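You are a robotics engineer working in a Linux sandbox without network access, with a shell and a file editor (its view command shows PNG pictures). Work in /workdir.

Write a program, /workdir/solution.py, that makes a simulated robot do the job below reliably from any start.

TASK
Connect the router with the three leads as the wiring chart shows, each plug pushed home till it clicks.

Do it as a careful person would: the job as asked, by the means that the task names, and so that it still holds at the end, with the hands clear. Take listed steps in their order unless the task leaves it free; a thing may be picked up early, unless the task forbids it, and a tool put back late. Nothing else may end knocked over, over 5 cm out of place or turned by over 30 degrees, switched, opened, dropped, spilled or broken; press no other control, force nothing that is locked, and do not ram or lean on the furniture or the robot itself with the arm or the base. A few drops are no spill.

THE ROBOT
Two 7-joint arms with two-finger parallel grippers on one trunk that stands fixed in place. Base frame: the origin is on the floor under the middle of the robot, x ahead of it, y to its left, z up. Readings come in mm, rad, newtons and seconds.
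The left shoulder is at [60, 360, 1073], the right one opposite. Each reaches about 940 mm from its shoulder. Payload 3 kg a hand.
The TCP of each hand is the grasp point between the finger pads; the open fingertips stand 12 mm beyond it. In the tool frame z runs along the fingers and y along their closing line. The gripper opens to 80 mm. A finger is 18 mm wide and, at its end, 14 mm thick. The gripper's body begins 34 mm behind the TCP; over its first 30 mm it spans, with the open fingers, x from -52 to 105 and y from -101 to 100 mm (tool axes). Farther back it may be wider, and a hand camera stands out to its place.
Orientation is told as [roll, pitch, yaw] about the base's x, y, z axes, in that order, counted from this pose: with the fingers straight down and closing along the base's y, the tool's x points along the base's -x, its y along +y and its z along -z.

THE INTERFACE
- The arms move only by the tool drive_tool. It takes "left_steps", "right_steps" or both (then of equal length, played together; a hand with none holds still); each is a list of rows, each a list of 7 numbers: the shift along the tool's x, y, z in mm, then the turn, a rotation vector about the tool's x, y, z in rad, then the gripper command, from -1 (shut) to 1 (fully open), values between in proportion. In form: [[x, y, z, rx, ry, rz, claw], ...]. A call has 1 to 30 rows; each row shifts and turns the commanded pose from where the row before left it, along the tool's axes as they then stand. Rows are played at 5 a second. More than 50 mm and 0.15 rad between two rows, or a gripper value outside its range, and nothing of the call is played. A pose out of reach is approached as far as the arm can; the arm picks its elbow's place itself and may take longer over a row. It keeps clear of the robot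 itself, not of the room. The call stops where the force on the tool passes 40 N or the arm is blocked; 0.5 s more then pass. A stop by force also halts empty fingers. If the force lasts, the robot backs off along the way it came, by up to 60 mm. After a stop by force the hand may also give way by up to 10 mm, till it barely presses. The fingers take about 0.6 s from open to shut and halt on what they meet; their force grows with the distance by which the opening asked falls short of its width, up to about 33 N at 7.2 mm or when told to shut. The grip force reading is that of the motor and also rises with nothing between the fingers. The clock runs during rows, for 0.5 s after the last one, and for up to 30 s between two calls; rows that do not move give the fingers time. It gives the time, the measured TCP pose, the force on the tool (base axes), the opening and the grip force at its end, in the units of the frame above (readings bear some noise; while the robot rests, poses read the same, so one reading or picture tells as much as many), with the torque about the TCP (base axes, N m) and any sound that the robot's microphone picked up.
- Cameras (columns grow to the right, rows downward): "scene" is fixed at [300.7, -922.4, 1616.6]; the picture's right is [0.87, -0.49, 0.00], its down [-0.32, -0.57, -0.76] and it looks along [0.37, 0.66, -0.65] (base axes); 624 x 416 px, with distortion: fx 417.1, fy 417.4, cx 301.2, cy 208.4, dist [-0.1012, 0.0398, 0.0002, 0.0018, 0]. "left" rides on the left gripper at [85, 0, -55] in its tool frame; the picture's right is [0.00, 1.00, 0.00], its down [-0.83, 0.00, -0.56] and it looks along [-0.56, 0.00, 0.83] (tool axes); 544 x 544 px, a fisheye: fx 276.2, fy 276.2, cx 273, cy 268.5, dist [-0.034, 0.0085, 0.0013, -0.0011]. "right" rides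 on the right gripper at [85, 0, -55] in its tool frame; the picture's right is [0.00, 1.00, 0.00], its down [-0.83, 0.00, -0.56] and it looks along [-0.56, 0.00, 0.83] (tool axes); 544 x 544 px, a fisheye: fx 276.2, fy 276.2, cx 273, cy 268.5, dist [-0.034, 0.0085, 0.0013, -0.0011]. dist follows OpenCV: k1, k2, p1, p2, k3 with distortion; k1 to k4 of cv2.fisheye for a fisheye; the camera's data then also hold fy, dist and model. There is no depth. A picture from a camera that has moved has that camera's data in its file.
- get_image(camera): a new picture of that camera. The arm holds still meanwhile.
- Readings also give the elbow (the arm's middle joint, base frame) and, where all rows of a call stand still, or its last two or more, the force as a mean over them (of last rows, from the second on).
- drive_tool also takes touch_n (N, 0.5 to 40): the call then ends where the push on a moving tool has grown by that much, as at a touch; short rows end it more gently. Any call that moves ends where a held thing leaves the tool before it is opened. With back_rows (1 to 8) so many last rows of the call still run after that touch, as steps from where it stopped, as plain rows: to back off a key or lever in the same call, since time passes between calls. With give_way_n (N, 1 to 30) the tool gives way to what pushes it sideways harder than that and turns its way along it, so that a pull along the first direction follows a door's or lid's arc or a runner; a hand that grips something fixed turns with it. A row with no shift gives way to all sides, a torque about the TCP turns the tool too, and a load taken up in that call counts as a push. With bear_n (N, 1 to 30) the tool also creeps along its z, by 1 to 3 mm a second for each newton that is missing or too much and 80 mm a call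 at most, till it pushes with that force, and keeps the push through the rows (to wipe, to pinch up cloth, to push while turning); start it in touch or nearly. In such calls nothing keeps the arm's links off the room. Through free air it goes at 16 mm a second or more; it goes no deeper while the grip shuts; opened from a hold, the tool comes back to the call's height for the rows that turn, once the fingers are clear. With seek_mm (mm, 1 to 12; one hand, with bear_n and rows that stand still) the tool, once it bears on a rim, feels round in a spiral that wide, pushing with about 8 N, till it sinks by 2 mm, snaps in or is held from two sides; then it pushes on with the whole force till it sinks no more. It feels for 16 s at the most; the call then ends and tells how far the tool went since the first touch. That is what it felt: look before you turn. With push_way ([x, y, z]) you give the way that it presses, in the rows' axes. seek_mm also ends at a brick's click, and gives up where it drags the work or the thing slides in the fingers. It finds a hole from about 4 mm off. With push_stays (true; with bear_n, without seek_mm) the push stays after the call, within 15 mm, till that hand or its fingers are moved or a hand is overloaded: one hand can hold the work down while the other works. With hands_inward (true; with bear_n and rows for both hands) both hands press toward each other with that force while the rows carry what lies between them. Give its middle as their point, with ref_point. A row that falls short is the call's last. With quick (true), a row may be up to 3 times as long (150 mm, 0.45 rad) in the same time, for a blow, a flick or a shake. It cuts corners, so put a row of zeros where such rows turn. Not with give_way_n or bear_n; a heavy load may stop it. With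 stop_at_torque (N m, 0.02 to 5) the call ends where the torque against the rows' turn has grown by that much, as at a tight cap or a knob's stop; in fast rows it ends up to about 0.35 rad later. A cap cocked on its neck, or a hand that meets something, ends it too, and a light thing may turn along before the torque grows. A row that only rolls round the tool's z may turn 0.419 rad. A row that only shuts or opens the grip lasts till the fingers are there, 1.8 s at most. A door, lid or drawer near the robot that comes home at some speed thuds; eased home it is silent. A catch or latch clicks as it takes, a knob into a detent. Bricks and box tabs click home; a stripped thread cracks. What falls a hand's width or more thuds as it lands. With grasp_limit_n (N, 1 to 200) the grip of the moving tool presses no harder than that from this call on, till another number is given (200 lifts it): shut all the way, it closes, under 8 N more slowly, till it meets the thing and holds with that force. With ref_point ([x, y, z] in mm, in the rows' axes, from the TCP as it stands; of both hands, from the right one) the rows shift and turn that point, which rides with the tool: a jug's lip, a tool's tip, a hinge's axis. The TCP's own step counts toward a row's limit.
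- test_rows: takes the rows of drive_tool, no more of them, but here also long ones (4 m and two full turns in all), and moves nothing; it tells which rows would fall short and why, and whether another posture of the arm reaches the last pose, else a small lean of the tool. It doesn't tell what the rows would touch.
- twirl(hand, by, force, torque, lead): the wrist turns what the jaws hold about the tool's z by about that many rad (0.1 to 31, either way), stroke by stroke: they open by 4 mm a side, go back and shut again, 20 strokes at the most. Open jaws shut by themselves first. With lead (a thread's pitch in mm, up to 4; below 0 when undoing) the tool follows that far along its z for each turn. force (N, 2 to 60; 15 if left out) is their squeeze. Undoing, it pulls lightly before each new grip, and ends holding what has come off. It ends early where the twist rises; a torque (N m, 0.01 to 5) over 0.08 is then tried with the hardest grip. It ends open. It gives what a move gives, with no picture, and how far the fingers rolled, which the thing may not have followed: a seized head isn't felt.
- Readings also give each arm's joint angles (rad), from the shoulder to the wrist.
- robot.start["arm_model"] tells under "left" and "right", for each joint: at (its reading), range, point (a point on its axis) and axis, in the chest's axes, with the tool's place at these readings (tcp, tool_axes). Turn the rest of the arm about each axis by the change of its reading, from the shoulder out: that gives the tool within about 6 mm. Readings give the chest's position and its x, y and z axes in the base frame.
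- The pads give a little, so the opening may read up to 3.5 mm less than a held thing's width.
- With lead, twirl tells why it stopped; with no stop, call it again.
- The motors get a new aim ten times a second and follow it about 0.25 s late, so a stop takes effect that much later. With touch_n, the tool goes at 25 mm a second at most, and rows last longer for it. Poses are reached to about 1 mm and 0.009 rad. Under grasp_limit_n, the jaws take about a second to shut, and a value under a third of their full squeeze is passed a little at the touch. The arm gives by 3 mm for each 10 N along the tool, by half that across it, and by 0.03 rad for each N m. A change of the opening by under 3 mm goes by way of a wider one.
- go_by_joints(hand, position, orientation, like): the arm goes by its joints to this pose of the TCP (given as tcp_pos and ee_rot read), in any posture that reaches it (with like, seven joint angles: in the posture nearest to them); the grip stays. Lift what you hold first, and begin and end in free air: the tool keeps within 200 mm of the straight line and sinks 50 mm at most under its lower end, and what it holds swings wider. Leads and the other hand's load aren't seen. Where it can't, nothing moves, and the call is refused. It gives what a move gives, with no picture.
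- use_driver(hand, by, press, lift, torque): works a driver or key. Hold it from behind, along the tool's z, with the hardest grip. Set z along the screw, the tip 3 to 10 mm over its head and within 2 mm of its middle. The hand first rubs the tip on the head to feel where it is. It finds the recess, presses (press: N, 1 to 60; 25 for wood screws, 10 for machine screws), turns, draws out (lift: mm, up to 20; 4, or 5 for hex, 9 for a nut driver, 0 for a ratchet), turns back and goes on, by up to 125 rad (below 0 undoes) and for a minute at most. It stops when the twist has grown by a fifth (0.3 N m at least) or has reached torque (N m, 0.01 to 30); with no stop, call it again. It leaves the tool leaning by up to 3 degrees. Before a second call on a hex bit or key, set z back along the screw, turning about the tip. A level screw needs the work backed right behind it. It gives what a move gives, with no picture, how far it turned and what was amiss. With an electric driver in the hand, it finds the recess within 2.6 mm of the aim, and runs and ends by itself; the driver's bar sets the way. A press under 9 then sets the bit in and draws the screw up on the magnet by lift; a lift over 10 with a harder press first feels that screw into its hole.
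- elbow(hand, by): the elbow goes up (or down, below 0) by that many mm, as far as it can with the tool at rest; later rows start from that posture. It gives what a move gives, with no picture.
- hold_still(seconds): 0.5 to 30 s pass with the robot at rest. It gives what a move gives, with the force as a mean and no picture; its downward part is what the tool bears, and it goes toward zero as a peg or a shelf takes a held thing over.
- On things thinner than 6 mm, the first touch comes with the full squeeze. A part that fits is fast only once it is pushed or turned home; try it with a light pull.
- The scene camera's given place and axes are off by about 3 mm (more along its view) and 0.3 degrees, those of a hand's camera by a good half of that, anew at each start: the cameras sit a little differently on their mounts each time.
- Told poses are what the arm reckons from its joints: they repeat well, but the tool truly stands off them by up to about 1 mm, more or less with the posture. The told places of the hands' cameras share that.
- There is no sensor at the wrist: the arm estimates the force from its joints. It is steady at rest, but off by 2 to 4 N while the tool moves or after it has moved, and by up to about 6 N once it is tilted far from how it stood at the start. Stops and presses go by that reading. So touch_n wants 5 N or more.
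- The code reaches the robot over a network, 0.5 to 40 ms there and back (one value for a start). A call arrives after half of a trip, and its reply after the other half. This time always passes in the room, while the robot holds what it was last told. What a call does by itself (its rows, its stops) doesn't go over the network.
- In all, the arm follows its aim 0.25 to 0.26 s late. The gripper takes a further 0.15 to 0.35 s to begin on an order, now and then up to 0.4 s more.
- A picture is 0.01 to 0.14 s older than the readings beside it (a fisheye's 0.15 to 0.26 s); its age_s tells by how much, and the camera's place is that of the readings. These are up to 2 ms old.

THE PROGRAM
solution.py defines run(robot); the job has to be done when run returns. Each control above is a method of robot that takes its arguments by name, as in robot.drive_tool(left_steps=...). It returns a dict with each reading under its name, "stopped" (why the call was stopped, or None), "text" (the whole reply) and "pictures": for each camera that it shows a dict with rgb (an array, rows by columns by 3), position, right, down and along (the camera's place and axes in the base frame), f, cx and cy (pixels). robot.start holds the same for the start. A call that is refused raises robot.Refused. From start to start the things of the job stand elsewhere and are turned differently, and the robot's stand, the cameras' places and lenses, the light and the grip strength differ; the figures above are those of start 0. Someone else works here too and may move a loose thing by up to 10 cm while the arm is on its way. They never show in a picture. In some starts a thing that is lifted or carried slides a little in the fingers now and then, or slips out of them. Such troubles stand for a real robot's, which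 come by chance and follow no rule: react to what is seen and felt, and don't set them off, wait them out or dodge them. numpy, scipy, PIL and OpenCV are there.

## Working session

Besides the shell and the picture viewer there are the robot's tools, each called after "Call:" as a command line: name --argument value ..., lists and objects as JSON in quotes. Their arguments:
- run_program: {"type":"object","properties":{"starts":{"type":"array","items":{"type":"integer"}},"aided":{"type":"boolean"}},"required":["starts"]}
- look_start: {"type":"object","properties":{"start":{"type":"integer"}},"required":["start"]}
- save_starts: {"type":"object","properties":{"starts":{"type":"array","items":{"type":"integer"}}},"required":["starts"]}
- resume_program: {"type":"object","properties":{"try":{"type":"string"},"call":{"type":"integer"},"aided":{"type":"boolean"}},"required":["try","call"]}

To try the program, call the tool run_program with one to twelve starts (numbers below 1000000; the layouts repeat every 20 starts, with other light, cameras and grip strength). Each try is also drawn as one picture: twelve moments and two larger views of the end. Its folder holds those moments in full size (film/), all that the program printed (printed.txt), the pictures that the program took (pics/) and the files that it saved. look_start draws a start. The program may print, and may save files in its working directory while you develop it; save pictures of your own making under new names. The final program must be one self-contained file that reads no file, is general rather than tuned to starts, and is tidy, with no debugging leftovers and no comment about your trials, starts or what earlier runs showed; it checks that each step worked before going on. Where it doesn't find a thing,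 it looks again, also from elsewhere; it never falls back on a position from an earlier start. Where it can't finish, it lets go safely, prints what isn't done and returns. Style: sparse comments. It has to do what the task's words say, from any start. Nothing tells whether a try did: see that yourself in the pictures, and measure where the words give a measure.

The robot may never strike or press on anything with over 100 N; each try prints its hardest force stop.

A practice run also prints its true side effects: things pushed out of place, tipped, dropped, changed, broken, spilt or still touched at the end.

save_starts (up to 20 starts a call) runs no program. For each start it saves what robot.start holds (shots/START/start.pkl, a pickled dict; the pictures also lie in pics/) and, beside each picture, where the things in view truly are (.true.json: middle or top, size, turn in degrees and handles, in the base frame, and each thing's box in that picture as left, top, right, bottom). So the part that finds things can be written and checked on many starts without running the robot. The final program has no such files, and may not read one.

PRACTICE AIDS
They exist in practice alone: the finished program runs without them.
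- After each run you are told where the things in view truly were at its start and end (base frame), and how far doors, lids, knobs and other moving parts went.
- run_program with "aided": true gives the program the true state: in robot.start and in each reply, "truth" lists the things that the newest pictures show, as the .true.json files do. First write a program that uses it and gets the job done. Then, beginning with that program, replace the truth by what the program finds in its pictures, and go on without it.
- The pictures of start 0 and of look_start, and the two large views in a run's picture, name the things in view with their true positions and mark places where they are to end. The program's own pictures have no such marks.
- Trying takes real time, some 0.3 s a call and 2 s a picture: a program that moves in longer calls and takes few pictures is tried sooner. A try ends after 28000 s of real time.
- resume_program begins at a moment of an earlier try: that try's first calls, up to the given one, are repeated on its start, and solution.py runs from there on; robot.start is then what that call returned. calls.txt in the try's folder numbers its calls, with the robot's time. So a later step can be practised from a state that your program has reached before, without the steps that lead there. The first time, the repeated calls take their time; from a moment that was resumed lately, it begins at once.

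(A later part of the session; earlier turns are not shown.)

```bash
cd /workdir && ls && cmp solution.py v/final_c.py && ls runs/040_start140 runs/040_start140/pics | head -120 && cat runs/040_start140/printed.txt
```

```text
build.sh
dbg.py
e1.py
e10.py
e2.py
e3.py
e4.py
e5.py
e6.py
e7.py
e8.py
e9.py
h.py
kin.py
lg.sh
lib0.py
mkexp.sh
pics
runs
shots
sm.py
solution.py
src
src_dbg
src_v1
start0
t1.py
t10.py
t11.py
t12.py
t13.py
t14.py
t15.py
t16.py
t17.py
t18.py
t19.py
t2.py
t20.py
t21.py
t22.py
t23.py
t24.py
t25.py
t26.py
t27.py
t3.py
t4.py
t5.py
t6.py
t7.py
t8.py
t9.py
tools.py
v
runs/040_start140:
calls.txt
film
film.png
pics
printed.txt
solution.py

runs/040_start140/pics:
000_left.json
000_left.png
000_right.json
000_right.png
000_scene.json
000_scene.png
004_left.json
004_left.png
005_right.json
005_right.png
008_left.json
008_left.png
009_right.json
009_right.png
013_left.json
013_left.png
014_right.json
014_right.png
017_left.json
017_left.png
018_right.json
018_right.png
028_left.json
028_left.png
029_right.json
029_right.png
033_left.json
033_left.png
042_right.json
042_right.png
054_left.json
054_left.png
061_left.json
061_left.png
068_left.json
068_left.png
091_left.json
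091_left.png
092_right.json
092_right.png
096_left.json
096_left.png
105_right.json
105_right.png
115_left.json
115_left.png
123_left.json
123_left.png
130_left.json
130_left.png
152_left.json
152_left.png
153_right.json
153_right.png
156_left.json
156_left.png
165_right.json
165_right.png
175_left.json
175_left.png
189_left.json
189_left.png
199_left.json
199_left.png
209_left.json
209_left.png
210_right.json
210_right.png
213_left.json
213_left.png
214_right.json
214_right.png
217_left.json
217_left.png
226_right.json
226_right.png
236_right.json
236_right.png
247_left.json
247_left.png
248_right.json
248_right.png
251_left.json
251_left.png
252_right.json
252_right.png
256_left.json
256_left.png
265_left.json
265_left.png
266_right.json
266_right.png
269_left.json
269_left.png
270_right.json
270_right.png
274_left.json
274_left.png
283_left.json
283_left.png
284_right.json
284_right.png
287_left.json
287_left.png
288_right.json
288_right.png
292_left.json
292_left.png
301_left.json
301_left.png
302_right.json
Trying again: the yellow plug did not click into LAN 1
Trying again: the yellow plug did not click into LAN 1
Trying again: the left hand did not get the plug squarely
Trying again: the left hand did not get the plug squarely
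Trying again: the left hand did not get the plug squarely
Trying again: the left hand did not get the plug squarely
Trying again: the left hand did not get the plug squarely
Trying again: the left hand did not get the plug squarely
Trying again: the left hand did not get the plug squarely
Trying again: the left hand did not get the plug squarely
Trying again: the yellow plug is not where it was seen
Not done: the yellow lead from LAN 1 to media LAN
```

View /workdir/runs/040_start140/film.png

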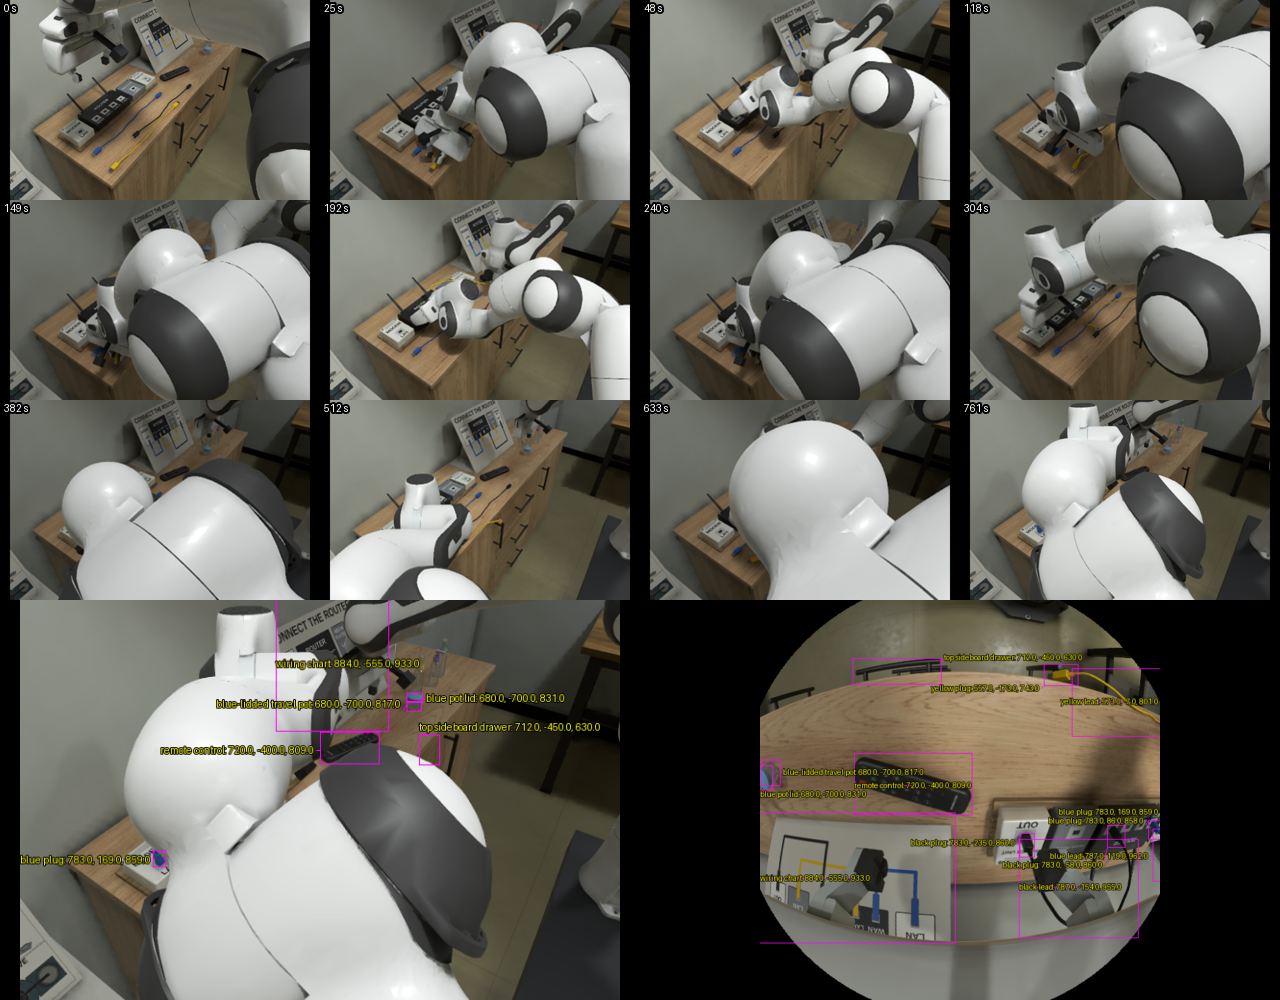

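```bash
cd /workdir && cat src/d_arms.py src/e_plan.py
```

```text
class Trouble(Exception):
    """A step that did not work."""


def angle_between(first, second):
    return Rotation.from_matrix(first.axes.T @ second.axes).magnitude()


def clicked(reply):
    return "snap" in str(reply.get("heard"))


class Arms:
    """The robot, with poses and views in the board frame once that is known.

    `held` gives, for each hand with a plug, the tool's pose in that plug's frame.
    """

    def __init__(self, robot):
        self.robot, self.state = robot, dict(robot.start)
        self.board = upright(0, 0, 0, 0)
        self.mounts = {hand: upright(0, 0, 0, 0) for hand in HANDS}
        self.opening = {hand: 80.0 for hand in HANDS}
        self.held, self.wood, self.at_rest = {}, {}, True

    def tool(self, hand):
        axes = Rotation.from_euler("xyz", self.state[hand + "_ee_rot"]).as_matrix() @ DOWN
        return self.board.inverse() @ Frame(np.array(self.state[hand + "_tcp_pos"], float), axes)

    def width(self, hand):
        return self.state[hand + "_grip_width"]

    def rest(self, seconds):
        self.state.update(self.robot.hold_still(seconds=seconds))
        self.at_rest = True

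    def raw_view(self, hand, picture=None):
        if not self.at_rest:
            self.rest(0.5)
        picture = picture or self.robot.get_image(camera=hand)["pictures"][hand]
        return View(hand, picture, self.board @ self.tool(hand), self.width(hand))

    def look(self, hand):
        view = self.raw_view(hand)
        view.camera = self.board.inverse() @ view.told @ self.mounts[hand]
        self.wood[hand] = add_colours(view, self.wood.get(hand))
        return view

    def rows(self, goals, step, swing=0.14):
        """Rows that take the hands straight to their goals, all together."""
        ways = {hand: self.tool(hand).inverse() @ goal for hand, goal in goals.items()}
        turns = {hand: Rotation.from_matrix(way.axes).as_rotvec() for hand, way in ways.items()}
        count = max(max(np.linalg.norm(ways[hand].origin) / step, np.linalg.norm(turns[hand]) / swing) for hand in ways)
        count = min(int(count) + 1, 30)
        return {hand + "_steps": [[*(way.origin @ spin(turns[hand] * k / count) / count).tolist(),
                                   *(turns[hand] / count).tolist(), self.opening[hand] / 40 - 1] for k in range(count)]
                for hand, way in ways.items()}

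    def drive(self, **arguments):
        reply = self.robot.drive_tool(**arguments)
        self.state.update(reply)
        self.at_rest = False
        for hand in list(self.held):
            if self.width(hand) < 10.5 and not clicked(reply):
                self.let_go(hand)
                raise Trouble(f"the plug slipped out of the {hand} hand")
        return reply

    def approach(self, goals, step):
        """Goes towards the goals, a dict of hand to pose, as far as the arms reach."""
        if stopped := self.drive(**self.rows(goals, step))["stopped"]:
            raise Trouble(stopped)

    def move(self, *legs, step=40.0):
        for goals in legs:
            self.approach(goals, step)
            for hand, goal in goals.items():
                if self.miss(hand, goal) > 12 or angle_between(self.tool(hand), goal) > 0.12:
                    raise Trouble(f"the {hand} hand fell short")

    def miss(self, hand, goal):
        return np.linalg.norm(self.tool(hand).origin - goal.origin)

    def lower(self, hand, goal, slack=2.5):
        """Goes the last stretch gently and creeps at its end; an early touch is trouble."""
        *rows, last = self.rows({hand: goal}, step=12)[hand + "_steps"]
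        creep = [value / 6 for value in last[:6]] + last[6:]
        self.drive(**{hand + "_steps": rows + [creep] * 6}, touch_n=10)
        if self.miss(hand, goal) > slack:
            raise Trouble(f"the {hand} hand ended {self.miss(hand, goal):.0f} mm off its goal")

    def grip(self, hand, opening):
        self.opening[hand] = opening
        self.drive(**{hand + "_steps": [[0, 0, 0, 0, 0, 0, opening / 40 - 1]] * 2})

    def spans(self, hand, width):
        return abs(self.width(hand) - width + 0.7) <= 1.2

    def take(self, hand, plug, *widths):
        self.grip(hand, 0.0)
        if not any(self.spans(hand, width) for width in widths):
            self.let_go(hand)
            raise Trouble(f"the {hand} hand did not get the plug squarely")
        self.held[hand] = plug.inverse() @ self.tool(hand)

    def let_go(self, hand):
        self.held.pop(hand, None)
        self.grip(hand, 26.0)

    def let_all_go(self):
        for hand in list(self.held):
            self.let_go(hand)

    def push(self, hand):
        """Presses the held plug down, feeling for the hole; True if it clicks."""
        return clicked(self.drive(**{hand + "_steps": [[0, 0, 0, 0, 0, 0, -1]] * 3}, bear_n=20, seek_mm=6,
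                                  push_way=(-Z @ self.tool(hand).axes).tolist()))

    def reaches(self, goals):
        return "stretched" not in self.robot.test_rows(**self.rows(goals, step=60))["text"]


def slanted(degrees):
    """Tool axes over a plug that points along x: fingers leaning towards the nose, camera over the nose."""
    return turn(Y, -degrees) @ np.diag([1.0, -1.0, -1.0])


def heading(pose):
    return np.arctan2(pose.axes[1, 0], pose.axes[0, 0])


def facing(x, y, z, yaw=0, pitch=0):
    return Frame(np.array([x, y, z], float), turn(Z, yaw) @ turn(Y, -pitch) @ DOWN)


def backed(tool, by):
    return tool @ upright(0, 0, -by, 0)


def raised(tool, by=0):
    """A nearly upright pose over a tool at the table; it leaves room for the other hand."""
    return upright(*tool.origin, heading(tool)) @ Frame(np.array([-10.0, 0, 25 + by]), slanted(5))


def squared(hand, x, y):
    return upright(x, y, LYING, SIDE[hand] * np.pi / 2)


def footprint(plug, back=-24):
    return plug @ grid(np.arange(back, 28, 3.0), np.array([-7.0, 0, 7.0]), 0)


# Tool poses in the plug's frame. OFFER and HALF each cover half of the body, so one hand can pass it to the other.
ABOUT = upright(0, 0, 0, np.pi)
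GRASP = Frame(np.array([-4.0, 0, 10.0]), slanted(42))
PINCH = Frame(np.array([0, 0, 12.4]), slanted(0))
HALF = Frame(np.array([-8.0, 0, 12.0]), slanted(42))
OFFER = ABOUT @ HALF
# A lying plug whose bent cable lifts its nose, in the frame of one that lies flat.
NOSE_UP = Frame(np.array([0, 0, 4.0]), turn(Y, -14))
# The shut hand as a rake, in the frame of the fingertips' near edge.
RAKE = Frame(turn(Y, -20) @ DOWN @ [-9, 0, -11.8], turn(Y, -20) @ DOWN)
PALM = np.array([[x, y, z] for x in (-32, 32) for y in np.linspace(-104, 104, 27) for z in (-35, -60, -95)])
FINGER = np.array([[x, y, z] for x in np.linspace(-9, 9, 10) for y in np.linspace(0, 14, 8) for z in (11.8, 5, -3)])
PLAY, FRONT, LENGTH = 10.0, -200.0, 380.0
FAR_END = {"left": np.array([-164.0, 160, LYING]), "right": np.array([-164.0, -350, LYING])}


class Planner:
    """Works out where a hand has room at a lying lead, and how to make room."""

    def __init__(self, lead, holds, filled):
        self.lead, self.holds = lead, holds
        self.arches = [(SOCKETS[second] - 40, SOCKETS[first] + 40) for first, second in CHART.values()
                       if first in filled or second in filled]

    def room(self, tool, opening):
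        """The least height of fingers and palm over what lies or stands under them."""
        finger = FINGER + Y * opening / 2
        points = tool @ np.r_[PALM, finger, finger * [1, -1, 1]]
        x, y, z = points.T
        row = (y > -322) & (y < 182)
        under = [self.lead.heights[cells(points)], 11 * (row & (x > -39.5)), 49 * (row & (x > -34))]
        under += [250 * ((x > -11) & (y > low) & (y < high)) for low, high in self.arches]
        return (z - TABLE - np.max(under, 0)).min()

    def fits(self, tool):
        return self.room(tool, WIDTH[self.lead.colour] + PLAY) >= 0

    def cramped(self):
        return [hand for hand, plug in self.lead.plugs.items() if not self.fits(plug @ self.holds[hand])]

    def pinch(self, hand):
        """The hold from straight above that lets the wrist square the plug up, if there is room for it."""
        plug = self.lead.plugs[hand]
        hold = ABOUT @ PINCH if -90 < np.degrees(SIDE[hand] * heading(plug)) < 55 else PINCH
        return hold if self.fits(plug @ hold) else None

    def rake_spot(self, edge, highest):
        lift = max(0, 0.5 - self.room(edge @ RAKE, 0))
        return edge.shifted(Z * lift) if edge.origin[2] + lift <= TABLE + highest else None

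    def stroke(self, hand, all_the_way=False):
        """Where the fingertips go down behind the plug or its cable, and how far they then draw it."""
        lead, plug = self.lead, self.lead.plugs[hand]
        yaw = heading(plug) % np.pi - np.pi / 2
        shifts = []
        for shift in np.arange(6, plug.origin[0] - FRONT + 1, 3.0):
            if shift > 8 and lead.heights[cells(footprint(plug, -30) - X * shift)].any():
                break
            if self.fits(squared(hand, plug.origin[0] - shift, plug.origin[1]) @ self.holds[hand]):
                shifts.append(shift)
        if not shifts or abs(yaw) > 0.9:
            return None
        way = shifts[-1 if all_the_way else len(shifts) * 3 // 5] / 1.07
        for back in (14, 7, 0):
            behind = upright(*(plug @ (-X * back))[:2], TABLE + 3, yaw) @ upright(WIDTH[lead.colour] / 2 + 3, 0, 0, 0)
            if edge := self.rake_spot(behind, 8.5):
                return edge, way
        path = lead.path[::SIDE[hand]]
        for k in range(45, len(path) // 2, 3):
            if edge := self.rake_spot(upright(path[k - 16:k + 16, 0].max() + 6, path[k, 1], TABLE + 2, 0), 2.5):
                return edge, min(way + 4, 35.0)
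        return None

    def free(self, hand, place):
        return not self.lead.heights[cells(footprint(place))].any() and all(
            self.fits(place.shifted(X * dx) @ upright(0, 0, 0, yaw) @ self.holds[hand])
            for dx, yaw in ((0, 0), (-4, 0), (4, 0), (0, 0.25), (0, -0.25)))

    def places(self, hand, near, cost=lambda place: 0):
        """Places with room for the grasp, the nearest first."""
        places = [squared(hand, x, y) for x in np.arange(FRONT, -144, 4)
                  for y in near[1] + np.arange(-80, 81, 8) if -385 < y < TOP_Y[1] - 25]
        places.sort(key=lambda place: np.linalg.norm(place.origin[:2] - near[:2]) + cost(place))
        return (place for place in places if self.free(hand, place))

    def place_nearby(self, hand):
        """A better place for this plug that leaves the other one where it is."""
        plug, other = self.lead.plugs[hand].origin, self.lead.plugs[OTHER[hand]].origin
        span = np.clip(np.linalg.norm(plug - other), LENGTH - 30, LENGTH - 2)
        return next(self.places(hand, plug, lambda place: 2 * abs(np.linalg.norm(place.origin - other) - span)), None)

    def place_at_end(self, hand, inward=0):
        """A place for this plug at its end of the table, if possible with room for the one that trails behind."""
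        near = FAR_END[hand] - SIDE[hand] * inward * Y
        for place in self.places(hand, near):
            if self.free(OTHER[hand], place @ upright(-LENGTH, 0, 0, np.pi)):
                return place
        return next(self.places(hand, near), squared(hand, *near[:2]))
```

```bash
cd /workdir && cat src/f_job.py
```

```text
ASIDE = {"left": facing(-180, 400, 170), "right": facing(-180, -480, 170)}
SURVEYS = ({"left": facing(-110, 130, 130), "right": facing(-110, -250, 130)},
           {"left": facing(-125, -10, 150), "right": facing(-125, -370, 150)})
INSPECTION = {"left": facing(-125, 80, 120, pitch=25), "right": facing(-125, -190, 120, pitch=25)}
CALIBRATION = (((-60, 20, 85), -50, 8), ((-90, 0, 100), 35, 25), ((-45, -60, 70), 0, 8))
BEFORE = np.array([-70.0, 0, 42.0])
ROUNDS, PATIENCE = 40, 16


class Job:
    def __init__(self, robot):
        self.arms = Arms(robot)
        self.holes, self.holds = {}, {}
        self.filled = {}
        self.setbacks, self.misses = dict.fromkeys(CHART, 0), dict.fromkeys(SOCKETS, 0)
        self.in_hand, self.waiting, self.idle_rounds = None, {}, 0
        self.troubles = (Trouble, robot.Refused)

    def todo(self):
        return [colour for colour, names in CHART.items() if not all(name in self.filled for name in names)]

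    def seated(self, name):
        return Frame(self.holes[name] + Z * HALF_BODY, np.array([-Z, -Y, -X]).T)

    def planner(self, lead):
        return Planner(lead, self.holds[lead.colour], self.filled)

    def locate_sockets(self):
        arms = self.arms
        views = [arms.raw_view(hand, arms.robot.start["pictures"][hand]) for hand in HANDS]
        for shift in (0, 130, -130, None):
            rough, score = spot_router(views)
            if score > 0.7:
                arms.board, views = rough, []
                for poses in [{hand: facing(x, -50 + SIDE[hand] * (180 + y), z, SIDE[hand] * yaw, pitch)
                               for hand in HANDS} for (x, y, z), yaw, pitch in CALIBRATION] + [SURVEYS[0]]:
                    arms.move(poses)
                    views += [arms.raw_view(hand) for hand in HANDS]
                if fit := fit_board(views, rough):
                    arms.board, arms.mounts, self.holes = fit
                    return
            if shift is not None:
                arms.board = upright(0, 0, 0, 0)
                arms.move({hand: facing(650, shift + SIDE[hand] * 170, 1080) for hand in HANDS})
                views = [arms.raw_view(hand) for hand in HANDS]
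        raise Trouble("the sockets were not found")

    def choose_holds(self):
        """A hand that cannot reach its socket holds its plug so that the other hand can take it over."""
        for colour, names in CHART.items():
            self.holds[colour] = {hand: GRASP if self.arms.reaches({**ASIDE, hand: self.seated(name) @ GRASP})
                                  else OFFER for hand, name in zip(HANDS, names)}

    def survey(self):
        """The leads that are still to do, those on top and in front first."""
        arms, views = self.arms, []
        arms.opening = {hand: 80.0 for hand in HANDS}
        for poses in SURVEYS:
            arms.move(poses)
            views += [arms.look(hand) for hand in HANDS]
            maps = colour_maps(views)
            leads = [find_lead(views, maps, colour) for colour in self.todo()]
            if all(lead.whole for lead in leads):
                break
        return sorted(leads, key=lambda lead: (lead.covered, lead.path[:, 0].mean()) if lead.whole
                      else (not self.setbacks[lead.colour], FRONT))

    def look_again(self, hand, colour, plug, within=6):
        """The plug's pose from a close look."""
        view = self.arms.look(hand)
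        pose, misfit = fit_plug([view], colour, plug)
        if misfit > 0.2:
            guesses = plug_candidates(colour_maps([view])[colour])
            guess = min(guesses, key=lambda guess: np.linalg.norm(guess.origin - plug.origin), default=plug)
            pose, misfit = fit_plug([view], colour, guess)
        if misfit > 0.2 or np.linalg.norm(pose.origin - plug.origin) > within or angle_between(pose, plug) > 0.6:
            raise Trouble(f"the {colour} plug is not where it was seen")
        return pose

    def rake(self, lead, strokes):
        """Draws plugs that lie too near the devices towards the front with the shut fingers."""
        arms = self.arms
        for hand in strokes:
            arms.opening[hand] = 0.0
        arms.move({**ASIDE, **{hand: (edge @ RAKE).shifted(Z * 45) for hand, (edge, _) in strokes.items()}})
        for hand, (edge, _) in strokes.items():
            plug = self.look_again(hand, lead.colour, lead.plugs[hand])
            arms.lower(hand, (edge @ RAKE).shifted(plug.origin - lead.plugs[hand].origin))
        ends = {hand: upright(*(edge.origin - X * way), 0) @ RAKE for hand, (edge, way) in strokes.items()}
        arms.move(ends, step=15)
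        back = {hand: end.shifted([6, 0, 2]) for hand, end in ends.items()}
        arms.move(back, {hand: pose.shifted(Z * 60) for hand, pose in back.items()})

    def lay(self, places):
        """Lays the held plugs on the table, one after the other."""
        arms = self.arms
        tools = {hand: place @ arms.held[hand] for hand, place in places.items()}
        arms.move({hand: raised(tool) for hand, tool in tools.items()}, step=25)
        for hand, tool in tools.items():
            arms.move({hand: tool.shifted(Z * 8)}, step=20)
            arms.lower(hand, tool.shifted(Z), slack=8)
            arms.let_go(hand)
            arms.move({hand: tool.shifted(Z * 18)}, {hand: raised(tool, 50)})

    def tip_over(self, hand, place):
        """Rolls a lead that lay on its edge onto its flat side; the palm dips past the table's front."""
        arms = self.arms
        spot = squared(hand, -175, place.origin[1]).shifted(Z * 36)
        level, over, release = (Frame(spot.origin, turn(Y, -angle) @ spot.axes) @ arms.held[hand]
                                for angle in (0, 90, 65))
        arms.move({hand: level.shifted(Z * 75)}, step=20)
        arms.approach({hand: over.shifted(Z * 75)}, step=20)
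        arms.move({hand: release.shifted(Z * 30)}, step=20)
        arms.lower(hand, release, slack=8)
        arms.let_go(hand)
        arms.move({hand: level}, {hand: raised(level, 30)})

    def lay_out(self, hand, colour, place, on_edge=False):
        """Lays down the one held plug, once the other one lies on the table: else the lead could slide off."""
        arms, free = self.arms, OTHER[hand]
        low, inward = raised(place @ arms.held[hand]), -SIDE[hand] * Y
        top = low.shifted([np.mean(TOP_X) - low.origin[0], 0, 365])
        arms.opening[free] = 80.0
        for _ in range(3):
            arms.move({hand: low}, {free: SURVEYS[0][free]}, step=25)
            views = [arms.look(free)]
            plugs = find_lead(views, colour_maps(views), colour).plugs.values()
            if any((plug.origin - place.origin) @ inward > 200 for plug in plugs):
                break
            arms.move({free: ASIDE[free]})
            for way in (140, 230):
                arms.approach({hand: top.shifted(inward * way)}, step=20)
            arms.rest(3)
            arms.move({hand: top.shifted(inward * 60 - Z * 150)}, step=20)
        if on_edge:
            self.tip_over(hand, place)
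        else:
            self.lay({hand: place})

    def pinch_up(self, lead, hand, hold):
        arms = self.arms
        arms.opening[hand] = WIDTH[lead.colour] + PLAY
        arms.move({**ASIDE, hand: (lead.plugs[hand] @ hold).shifted(Z * 45)})
        plug = self.look_again(hand, lead.colour, lead.plugs[hand])
        arms.lower(hand, plug @ hold)
        arms.take(hand, plug, WIDTH[lead.colour], THICKNESS)
        arms.move({hand: plug.shifted(Z * 25) @ hold}, step=20)

    def make_room(self, lead, others):
        """Moves a plug or two so that the lead comes nearer to being graspable; False if nothing helps."""
        planner = self.planner(lead)
        cramped = planner.cramped()
        places = {hand: place for hand in cramped if planner.pinch(hand) and (place := planner.place_nearby(hand))}
        strokes = {hand: stroke for hand in cramped if (stroke := planner.stroke(hand))
                   and not (hand in places and lead.plugs[hand].origin[0] < -140)}
        if len(strokes) == 2 and strokes["left"][0].origin[1] - strokes["right"][0].origin[1] < 280:
            del strokes[min(strokes, key=lambda hand: strokes[hand][1])]
        if strokes:
            self.rake(lead, strokes)
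            return True
        for hand, place in places.items():
            self.pinch_up(lead, hand, planner.pinch(hand))
            self.lay({hand: place})
            return True
        for hand in cramped:
            for other in others:
                if other.whole and FRONT + 20 < other.plugs[hand].origin[0] < lead.plugs[hand].origin[0]:
                    if stroke := self.planner(other).stroke(hand, all_the_way=True):
                        self.rake(other, {hand: stroke})
                        return True
        return False

    def stretch(self, lead):
        """Lifts a lead that lies badly by one plug and lays it out afresh; False if neither plug can be had."""
        planner = self.planner(lead)
        self.setbacks[lead.colour] += 1
        tries = self.setbacks[lead.colour]
        hands = list(lead.plugs)[::(-1) ** tries]
        for hand in hands:
            if hold := planner.pinch(hand):
                place = planner.place_at_end(hand, inward=40 * (tries // 2 % 3))
                self.pinch_up(lead, hand, hold)
                on_edge = not self.arms.spans(hand, WIDTH[lead.colour])
                self.arms.move({hand: place.shifted([20, -140 * SIDE[hand], 100]) @ hold}, step=20)
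                self.lay_out(hand, lead.colour, place, on_edge)
                return True
        for hand in hands:
            if stroke := planner.stroke(hand):
                self.rake(lead, {hand: stroke})
                return True
        return False

    def pick_up(self, lead):
        arms, colour, holds = self.arms, lead.colour, self.holds[lead.colour]
        order = sorted(HANDS, key=lambda hand: holds[hand] is OFFER)
        waiting = {order[1]: raised(lead.plugs[order[1]] @ holds[order[1]], 50)}
        for hand, within in zip(order, (6, 60)):
            arms.opening[hand] = WIDTH[colour] + PLAY
            arms.move({**waiting, hand: (lead.plugs[hand] @ holds[hand]).shifted(Z * 35)})
            plug = self.look_again(hand, colour, lead.plugs[hand], within)
            shift = np.linalg.norm(plug.origin - lead.plugs[hand].origin)
            if shift > 4 and not self.planner(lead).fits(plug @ holds[hand]):
                raise Trouble(f"there is no room to grasp the {colour} plug")
            misses = self.misses[CHART[colour][HANDS.index(hand)]]
            if misses and misses % 2 == 0 and holds[hand] is GRASP:
                plug = plug @ NOSE_UP
            tool = plug @ holds[hand]
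            arms.move({hand: tool.shifted(Z * 18)})
            arms.lower(hand, tool)
            arms.take(hand, plug, WIDTH[colour])
            clear = tool.shifted(Z * 30) if holds[hand] is OFFER else raised(tool)
            arms.move({hand: tool.shifted(Z * 10)}, {hand: clear}, step=20)
        return order

    def check_hold(self, hand, colour):
        expected = self.arms.tool(hand) @ self.arms.held[hand].inverse()
        pose, misfit = fit_plug([self.arms.look(hand)], colour, expected, free=(0, 1, 2, 4))
        if misfit < 0.2 and abs((expected.inverse() @ pose).origin[0]) > 7:
            raise Trouble(f"the {colour} plug has slid in the {hand} hand")

    def insert(self, hand, colour, name):
        """Pushes the held plug in till it clicks, trying to either side in case it sits askew in the fingers."""
        arms, seat = self.arms, self.seated(name)
        for offset in (0, -6, 5):
            home = seat.shifted(X * offset) @ arms.held[hand]
            arms.move({hand: home.shifted(Z * BEFORE[2])})
            self.check_hold(hand, colour)
            arms.move({hand: home.shifted(Z * (NOSE[colour] + 7))}, step=10)
            latched = arms.push(hand)
            if not latched and arms.tool(hand).origin[2] < home.origin[2] - 2:
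                # The fingers have slid down the plug: take it again higher up.
                arms.let_go(hand)
                arms.move({hand: (seat @ GRASP).shifted(Z * 8)})
                arms.take(hand, seat.shifted(Z * 6), WIDTH[colour])
                latched = arms.push(hand)
            if latched:
                self.filled[name] = hand
                arms.let_go(hand)
                arms.move({hand: backed(arms.tool(hand), 55)})
                return
            arms.move({hand: arms.tool(hand).shifted(Z * 14)}, step=8)
        self.misses[name] += 1
        raise Trouble(f"the {colour} plug did not click into {name}")

    def hand_over(self, colour, giver, plug):
        """The other hand takes the plug from the opposite side, fingertips to fingertips."""
        arms, taker = self.arms, OTHER[giver]
        flipped = plug @ Frame(np.zeros(3), turn(X, 180))
        arms.opening[taker] = WIDTH[colour] + PLAY
        arms.move({taker: backed(flipped @ HALF, 260)})
        arms.move({giver: plug @ arms.held[giver], taker: backed(flipped @ HALF, 35)}, step=25)
        arms.lower(taker, flipped @ HALF)
        arms.take(taker, flipped, WIDTH[colour])
        arms.let_go(giver)
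        arms.move({giver: backed(arms.tool(giver), 120)}, {giver: ASIDE[giver]})

    def connect(self, lead):
        arms, colour = self.arms, lead.colour
        first, second = self.pick_up(lead)
        self.setbacks[colour] = 0
        names, side = dict(zip(HANDS, CHART[colour])), SIDE[first]
        along, passing = SOCKETS[names[first]], self.holds[colour][second] is OFFER
        offered = Frame(np.array([-165, along - side * 185, 100]), turn(Z, -side * 90) @ turn(Y, 48))
        self.waiting = {second: (offered @ OFFER).shifted([0, -side * 50, -20]) if passing else Frame(
            np.array([-163, along - side * 258, 34]), turn(Z, -side * 114) @ slanted(-5))}
        arms.move({first: (self.seated(names[first]) @ GRASP).shifted(BEFORE), **self.waiting})
        self.insert(first, colour, names[first])
        along = SOCKETS[names[second]]
        arms.move({first: facing(-180, along + side * 380, 170, pitch=20)})
        if passing:
            self.hand_over(colour, second, offered)
        hand = first if passing else second
        arms.move({hand: (self.seated(names[second]) @ GRASP).shifted(BEFORE)})
        self.insert(hand, colour, names[second])
        arms.move({hand: facing(-150, along + SIDE[hand] * 120, 130, pitch=20)})

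    def withdraw(self):
        """Takes held plugs out of the sockets and away from them."""
        for hand in list(self.arms.held):
            if (tool := self.arms.tool(hand)).origin[0] > -55:
                self.arms.move({hand: tool.shifted(Z * 28)}, step=8)
                self.arms.move({hand: tool.shifted(BEFORE)})

    def take_back(self, lead):
        """Gets the lead back onto the table and the hands clear; a plug that is in alone is pulled first."""
        arms, colour = self.arms, lead.colour
        seated = {name: self.filled[name] for name in CHART[colour] if name in self.filled and colour in self.todo()}
        for hand in set(seated.values()) & set(arms.held):
            arms.let_go(hand)
        for hand in sorted(HANDS, key=lambda hand: -arms.tool(hand).origin[2]):
            if hand not in arms.held:
                if arms.tool(hand).origin[2] < 40:
                    arms.approach({hand: backed(arms.tool(hand), 45)}, step=40)
                arms.move({hand: ASIDE[hand]})
        self.withdraw()
        for name, hand in seated.items():
            if arms.held:
                arms.move(self.waiting)
            tool = self.seated(name) @ GRASP
            arms.opening[hand] = WIDTH[colour] + PLAY
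            arms.move({hand: tool.shifted(BEFORE)}, {hand: backed(tool, 35)})
            arms.lower(hand, tool)
            del self.filled[name]
            arms.take(hand, self.seated(name), WIDTH[colour])
            self.withdraw()
        if len(arms.held) == 2:
            self.lay(lead.plugs)
        for hand in list(arms.held):
            self.lay_out(hand, colour, self.planner(lead).place_at_end(hand))

    def inspect(self):
        """Forgets any socket whose hole still shows."""
        self.arms.move(INSPECTION)
        views = [self.arms.look(hand) for hand in HANDS]
        for name in list(self.filled):
            socket = upright(*self.holes[name], 0)
            if any(find_hole(view, socket, name, 3, coarsest=2.3) is not None for view in views):
                print(f"{name} is empty again")
                del self.filled[name]

    def work_on(self, lead, others):
        """Takes the next step with the lead; False if there is none."""
        if self.setbacks[lead.colour] > PATIENCE:
            return False
        if any(name in self.filled for name in CHART[lead.colour]):
            self.take_back(lead)
            return True
        if not lead.whole or self.setbacks[lead.colour] % 3 == 2:
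            return self.stretch(lead)
        if self.planner(lead).cramped():
            return self.make_room(lead, others) or self.stretch(lead)
        self.connect(lead)
        return True

    def recover(self, lead):
        """Clears up after a step that went wrong; if that keeps failing too, the hands first let go."""
        self.setbacks[lead.colour] += 1
        for attempt in range(6):
            try:
                return self.take_back(lead)
            except self.troubles as trouble:
                print(f"Trying again: {trouble}")
                if attempt >= 2:
                    self.arms.let_all_go()
        raise Trouble("the hands did not get clear")

    def advance(self):
        """One step of the job; False once it is finished or no plug can be got at."""
        if self.todo():
            leads = self.survey()
            for lead in leads:
                self.in_hand = lead
                worked = self.work_on(lead, [other for other in leads if other is not lead])
                self.in_hand = None
                if worked:
                    return True
            self.idle_rounds += 1
            return self.idle_rounds < 3
        self.inspect()
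        return bool(self.todo())

    def run(self):
        try:
            self.locate_sockets()
            self.choose_holds()
            for _ in range(ROUNDS):
                try:
                    if not self.advance():
                        break
                except self.troubles as trouble:
                    print(f"Trying again: {trouble}")
                    lead, self.in_hand = self.in_hand, None
                    if lead:
                        self.recover(lead)
        except self.troubles as trouble:
            print(f"Giving up: {trouble}")
        for colour in self.todo():
            print(f"Not done: the {colour} lead from {CHART[colour][0]} to {CHART[colour][1]}")


def run(robot):
    Job(robot).run()
```

```bash
cd /workdir && cat src/a_geo.py src/c_lead.py
```

```text
"""Plugs the three leads into the router and its devices, one hand to each end of a lead."""
from dataclasses import dataclass

import cv2
import numpy as np
from scipy import ndimage
from scipy.optimize import least_squares
from scipy.sparse import coo_matrix
from scipy.sparse.csgraph import dijkstra
from scipy.spatial.transform import Rotation

HANDS = ("left", "right")
SIDE = {"left": 1, "right": -1}
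OTHER = {"left": "right", "right": "left"}
X, Y, Z = np.eye(3)
DOWN = np.diag([-1.0, 1.0, -1.0])

# Board frame, in mm: origin in the mouth of LAN 1, x away from the robot, y along the sockets, z up.
SOCKETS = {"modem LAN": 132.0, "WAN": 48.0, "LAN 1": 0.0, "LAN 2": -48.0, "POWER": -96.0,
           "media LAN": -180.0, "OUT": -272.0}
ROUND = ("POWER", "OUT")
CHART = {"blue": ("modem LAN", "WAN"), "yellow": ("LAN 1", "media LAN"), "black": ("POWER", "OUT")}
TABLE = -46.0


def spin(vector):
    return Rotation.from_rotvec(vector).as_matrix()


def turn(axis, degrees):
    return spin(axis * np.radians(degrees))


def unit(vector):
    return vector / np.linalg.norm(vector, axis=-1, keepdims=True)


def grid(xs, ys, z):
    return np.stack(np.broadcast_arrays(xs[:, None], ys[None, :], float(z)), -1)


def blur(image, sigma):
    return cv2.GaussianBlur(image, (0, 0), sigma)


@dataclass
class Frame:
    """A place and three axes (columns)."""
    origin: np.ndarray
    axes: np.ndarray

    def __matmul__(self, other):
        if isinstance(other, Frame):
            return Frame(self @ other.origin, self.axes @ other.axes)
        return np.asarray(other, float) @ self.axes.T + self.origin

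    def inverse(self):
        return Frame(-self.origin @ self.axes, self.axes.T)

    def shifted(self, by):
        return Frame(self.origin + by, self.axes)


def nudge(values):
    return Frame(np.array(values[:3], float), spin(values[3:6]))


def upright(x, y, z, yaw):
    return Frame(np.array([x, y, z], float), spin(Z * yaw))


class View:
    """A hand camera's picture; `camera` is its pose in the frame that the caller works in."""

    def __init__(self, hand, picture, tool, opening):
        self.hand, self.rgb = hand, np.asarray(picture["rgb"], np.float32)
        axes = np.array([picture["right"], picture["down"], picture["along"]], float).T
        self.told = Frame(np.array(picture["position"], float), Rotation.from_matrix(axes).as_matrix())
        self.camera = self.told
        self.focal = np.array([picture["f"], picture["fy"]])
        self.centre = np.array([picture["cx"], picture["cy"]])
        self.lens = np.r_[picture["dist"][::-1], 1.0]
        rows, columns = np.indices(self.rgb.shape[:2])
        angle = np.hypot(columns - self.centre[0], rows - self.centre[1]) / self.focal[0]
        self.free = np.uint8((angle < 1.03) & (rows < self.project(tool @ [30, 0, -30])[1]))
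        for side in (1, -1):
            finger = [[x, side * (opening / 2 + y), z] for x in (-11, 11) for y, z in
                      ((0.5, 14), (17, 14), (34, -15), (34, -34), (0.5, -34))]
            cv2.fillConvexPoly(self.free, cv2.convexHull(self.project(tool @ finger).astype(np.int32)), 0)
        self.free = np.pad(self.free[2:-2, 2:-2], 2)

    def project(self, points, camera=None):
        local = (camera or self.camera).inverse() @ points
        radius = np.hypot(local[..., :1], local[..., 1:2]) + 1e-9
        angle = np.arctan2(radius, local[..., 2:])
        return self.centre + self.focal * local[..., :2] * angle * np.polyval(self.lens, angle ** 2) / radius

    def sample(self, points, image=None):
        pixels = self.project(points).astype(np.float32)
        values = cv2.remap(self.rgb if image is None else image, pixels[..., 0], pixels[..., 1], cv2.INTER_LINEAR)
        return values, cv2.remap(self.free, pixels[..., 0], pixels[..., 1], cv2.INTER_NEAREST) > 0

    def grain(self, points):
        """About how many mm of a level surface a pixel covers."""
        offset = self.camera.origin - points
        return (offset ** 2).sum(-1) / np.maximum(np.abs(offset[..., 2]), 1) / self.focal[0]


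def box(x0, x1, half_y, half_z, bevel=0.0):
    return np.array([[x - np.sign(x) * bevel * i, y * (half_y - bevel * j), z * (half_z - bevel * k)]
                     for x in (x0, x1) for y in (-1, 1) for z in (-1, 1) for i, j, k in 1 - np.eye(3)])


def cone(x0, radius0, x1, radius1):
    ring = np.array([[np.cos(a), np.sin(a)] for a in np.arange(8) * np.pi / 4])
    return np.r_[np.c_[[x0] * 8, ring * radius0], np.c_[[x1] * 8, ring * radius1]]


# Plug frame: origin in the middle of the body, x towards the nose, z up while it lies.
WIDTH = {"blue": 15.0, "yellow": 15.0, "black": 13.0}
NOSE = {"blue": 13.0, "yellow": 13.0, "black": 10.0}
HALF_BODY, THICKNESS = 14.0, 13.0
LYING = TABLE + THICKNESS / 2
RELIEF = cone(-HALF_BODY, 4.4, -24, 3.0)
MAP_X, MAP_Y = np.arange(-240, -36, 1.0), np.arange(-540, 230, 1.0)
TOP_X, TOP_Y = (-216, -38), (-540, 208)


def ramp(values, low, high):
    return np.clip((values - low) / (high - low), 0, 1)


def disc(size):
    return cv2.getStructuringElement(cv2.MORPH_ELLIPSE, (size, size))


def add_colours(view, wood):
    """Gives the view a 0..1 map for each lead's colour, judged against the wood; returns the wood's colour."""
    top, shown = view.sample(grid(np.arange(-205, -50, 3.0), np.arange(-420, 195, 3.0), TABLE))
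    if shown.mean() > 0.15 and view.camera.origin[2] > 40:
        wood = np.median(top[shown], 0)
    ratio = (view.rgb + 8) / (wood + 8)
    tone = np.log(ratio)
    cold = tone[..., 2] - tone[..., 0]
    green = tone[..., 1] - (tone[..., 0] + tone[..., 2]) / 2
    plain = np.float32((np.abs(cold) < 0.15) & (np.abs(green) < 0.07) & (view.free > 0))
    light = 1.0
    for sigma, trust in ((45, 0.01), (16, 0.25)):
        light = (blur(plain * ratio[..., 1], sigma) + trust * light) / (blur(plain, sigma) + trust)
    ratio /= light[..., None]
    blue = ramp(cold, 0.55, 1.0)
    black = ramp(1.7 * ratio[..., 0] - 0.7 * ratio[..., 2], 0.72, 0.36) * ramp(ratio[..., 1], 0.85, 0.65)
    black *= (0.65 + 0.35 * ramp(cold, 0, 0.2)) * (1 - cv2.dilate(ramp(cold, 0.7, 1.0), np.ones((3, 3))))
    view.colours = {"blue": blue, "yellow": ramp(green - cold / 2, 0.2, 0.7), "black": black}
    return wood


def outside(pixels, corners):
    """Signed distance of the pixels from the outline round the corners."""
    hull = corners[cv2.convexHull(corners.astype(np.float32), returnPoints=False)[:, 0]]
    edges = np.roll(hull, -1, 0) - hull
    normals = unit(edges[:, ::-1] * [1, -1] + 1e-12)
    return (pixels @ normals.T - (hull * normals).sum(1)).max(1)


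def fit_plug(views, colour, guess, free=(0, 1, 5)):
    """Fits the plug's outline to the views in the chosen degrees of freedom; returns its pose and the misfit."""
    body = box(-HALF_BODY, HALF_BODY, WIDTH[colour] / 2 - 0.2, 6.3, bevel=1.2)
    nose = cone(HALF_BODY, 2.8, 24, 2.8) if colour == "black" else box(HALF_BODY, 27, 6.2, 4.2)
    weight = np.array([1, 1, 1, 0.05, 0.05, 0.05])[list(free)]

    def moved(values):
        full = np.zeros(6)
        full[list(free)] = values * weight
        return guess @ nudge(full)

    def errors(values):
        pose, misses = moved(values), [values * 0.05]
        for view, pixels, seen in patches:
            gap = np.minimum(*(outside(pixels, view.project(pose @ part)) for part in (body, RELIEF)))
            if (pose.inverse() @ view.camera.origin)[0] > HALF_BODY:
                gap = np.maximum(gap, -outside(pixels, view.project(pose @ nose)))
            misses.append(0.5 - 0.5 * np.tanh(gap / softness) - seen)
        return np.concatenate(misses)

    for margin, softness in ((6, 3.0), (3.5, 1.2)):
        patches = []
        for view in views:
            area = np.zeros_like(view.free)
            zone = view.project(guess @ box(-22, HALF_BODY + margin, 7 + margin, 6.5))
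            cv2.fillConvexPoly(area, cv2.convexHull(np.clip(zone, -999, 999).astype(np.int32)), 1)
            rows, columns = np.nonzero(area & view.free)
            if len(rows) > max(0.4 * area.sum(), 60):
                patches.append((view, np.c_[columns, rows].astype(float), view.colours[colour][rows, columns]))
        if not patches:
            return guess, 1.0
        fit = least_squares(errors, np.zeros(len(free)), diff_step=None, max_nfev=15, ftol=1e-3)
        guess = moved(fit.x)
    return guess, np.mean(np.abs(fit.fun) > 0.5) if np.abs(fit.x).max() < 5 else 1.0


def plug_candidates(seen):
    """Plug-like spots of a colour map, best first."""
    offsets = grid(np.arange(-34, 35.0), np.arange(-34, 35.0), 0)
    angles = np.radians(np.arange(0, 360, 10))
    scores = []
    for angle in angles:
        x, y, _ = np.moveaxis(offsets @ spin(Z * angle), -1, 0)
        y = np.abs(y)
        parts = (((np.abs(x) < 12) & (y < 5.5), 1.0), ((-30 < x) & (x < -18) & (y < 2), 0.25),
                 ((-30 < x) & (x < 20) & (11 < y) & (y < 15), -0.7), ((19 < x) & (x < 30) & (y < 7), -0.4),
                 ((-28 < x) & (x < -20) & (6 < y) & (y < 10), -0.3))
        scores.append(cv2.filter2D(seen, -1, np.float32(sum(w * part / part.sum() for part, w in parts))))
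    best, which = np.max(scores, 0), np.argmax(scores, 0)
    peaks = np.argwhere((best == cv2.dilate(best, np.ones((31, 31)))) & (best > 0.65))
    peaks = sorted(peaks, key=lambda peak: -best[tuple(peak)])[:5]
    return [upright(MAP_X[i], MAP_Y[j], LYING, angles[which[i, j]]) for i, j in peaks]


def cells(points):
    return tuple(np.clip(np.rint(points[..., k] - axis[0]), 0, len(axis) - 1).astype(int)
                 for k, axis in enumerate((MAP_X, MAP_Y)))


def trace(seen, first, second):
    """The cheapest way through a colour map from one plug to the other."""
    cost = 1 + 12 * (1 - blur(seen, 1.0)) ** 2
    index = np.arange(cost.size).reshape(cost.shape)
    links = ((index[1:], index[:-1], 1), (index[:, 1:], index[:, :-1], 1),
             (index[1:, 1:], index[:-1, :-1], 1.41), (index[1:, :-1], index[:-1, 1:], 1.41))
    a, b = (np.concatenate([link[k].ravel() for link in links]) for k in (0, 1))
    lengths = np.concatenate([np.full(link[0].size, link[2]) for link in links])
    graph = coo_matrix((lengths * (cost.flat[a] + cost.flat[b]), (a, b)), (cost.size, cost.size))
    start, way = index[cells(second.origin)], [index[cells(first.origin)]]
    before = dijkstra(graph.tocsr(), directed=False, indices=start, return_predecessors=True)[1]
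    while way[-1] != start:
        way.append(before[way[-1]])
    i, j = np.unravel_index(way, cost.shape)
    return np.c_[MAP_X[i], MAP_Y[j], np.full(len(i), TABLE)]


@dataclass
class Lead:
    colour: str
    plugs: dict
    path: np.ndarray
    whole: bool
    covered: bool
    heights: np.ndarray


def colour_maps(views):
    points = grid(MAP_X, MAP_Y, TABLE + 5)
    maps, total = {colour: 0 for colour in CHART}, 1e-12
    for view in views:
        weight = view.sample(points)[1] / view.grain(points) ** 6
        total = total + weight
        for colour in CHART:
            maps[colour] = maps[colour] + weight * view.sample(points, view.colours[colour])[0]
    maps = {colour: np.float32(seen / total) for colour, seen in maps.items()}
    maps["black"] *= (points[..., 0] > TOP_X[0] - 4) & (points[..., 1] < TOP_Y[1])
    return maps


def nearest_view(views, pose):
    return [min(views, key=lambda view: view.grain(pose.origin))]


def obstacles(foreign, ends):
    """Height map of what is in the way, guessed from its breadth."""
    foreign = np.uint8(foreign)
    foreign[MAP_X < TOP_X[0] + 2] = 0
    for end in ends:
        foreign[cells(end @ grid(np.arange(-14, 31, 0.5), np.arange(-8, 8.1, 0.5), 0))] = 0
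    return np.max([height * cv2.dilate(cv2.erode(foreign, disc(size)), disc(size + 4))
                   for size, height in ((3, 6.0), (9, 13.5), (21, 18.0))], 0)


def find_lead(views, maps, colour):
    """What lies on the table of that lead; it is whole if both plugs lie there, pointing outwards."""
    fits = [fit_plug(nearest_view(views, guess), colour, guess) for guess in plug_candidates(maps[colour])]
    ends = sorted([pose for pose, misfit in fits if misfit < 0.13][:2], key=lambda pose: -pose.origin[1])
    hands = HANDS[1:] if len(ends) == 1 and ends[0].origin[1] < -60 else HANDS
    plugs = dict(zip(hands, ends))
    other = np.max([maps[name] for name in CHART if name != colour], 0)
    if len(ends) == 2 and all(SIDE[hand] * plug.axes[1, 0] > 0.5 for hand, plug in plugs.items()):
        path = trace(maps[colour], *ends)
        own = maps[colour][cells(path)]
        off_path = np.ones(other.shape, bool)
        off_path[cells(path)] = False
        gap = ndimage.distance_transform_edt(off_path)
        if np.mean(own > 0.3) > 0.7:
            covered = np.sum((other[cells(path)] > 0.4) & (own < 0.4)) > 1
            foreign = (other > 0.5) & (gap > 4) | (maps[colour] > 0.5) & (gap > 13)
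            return Lead(colour, plugs, path, True, covered, obstacles(foreign, ends))
    return Lead(colour, plugs, np.zeros((0, 3)), False, False, obstacles(other > 0.5, ends))
```

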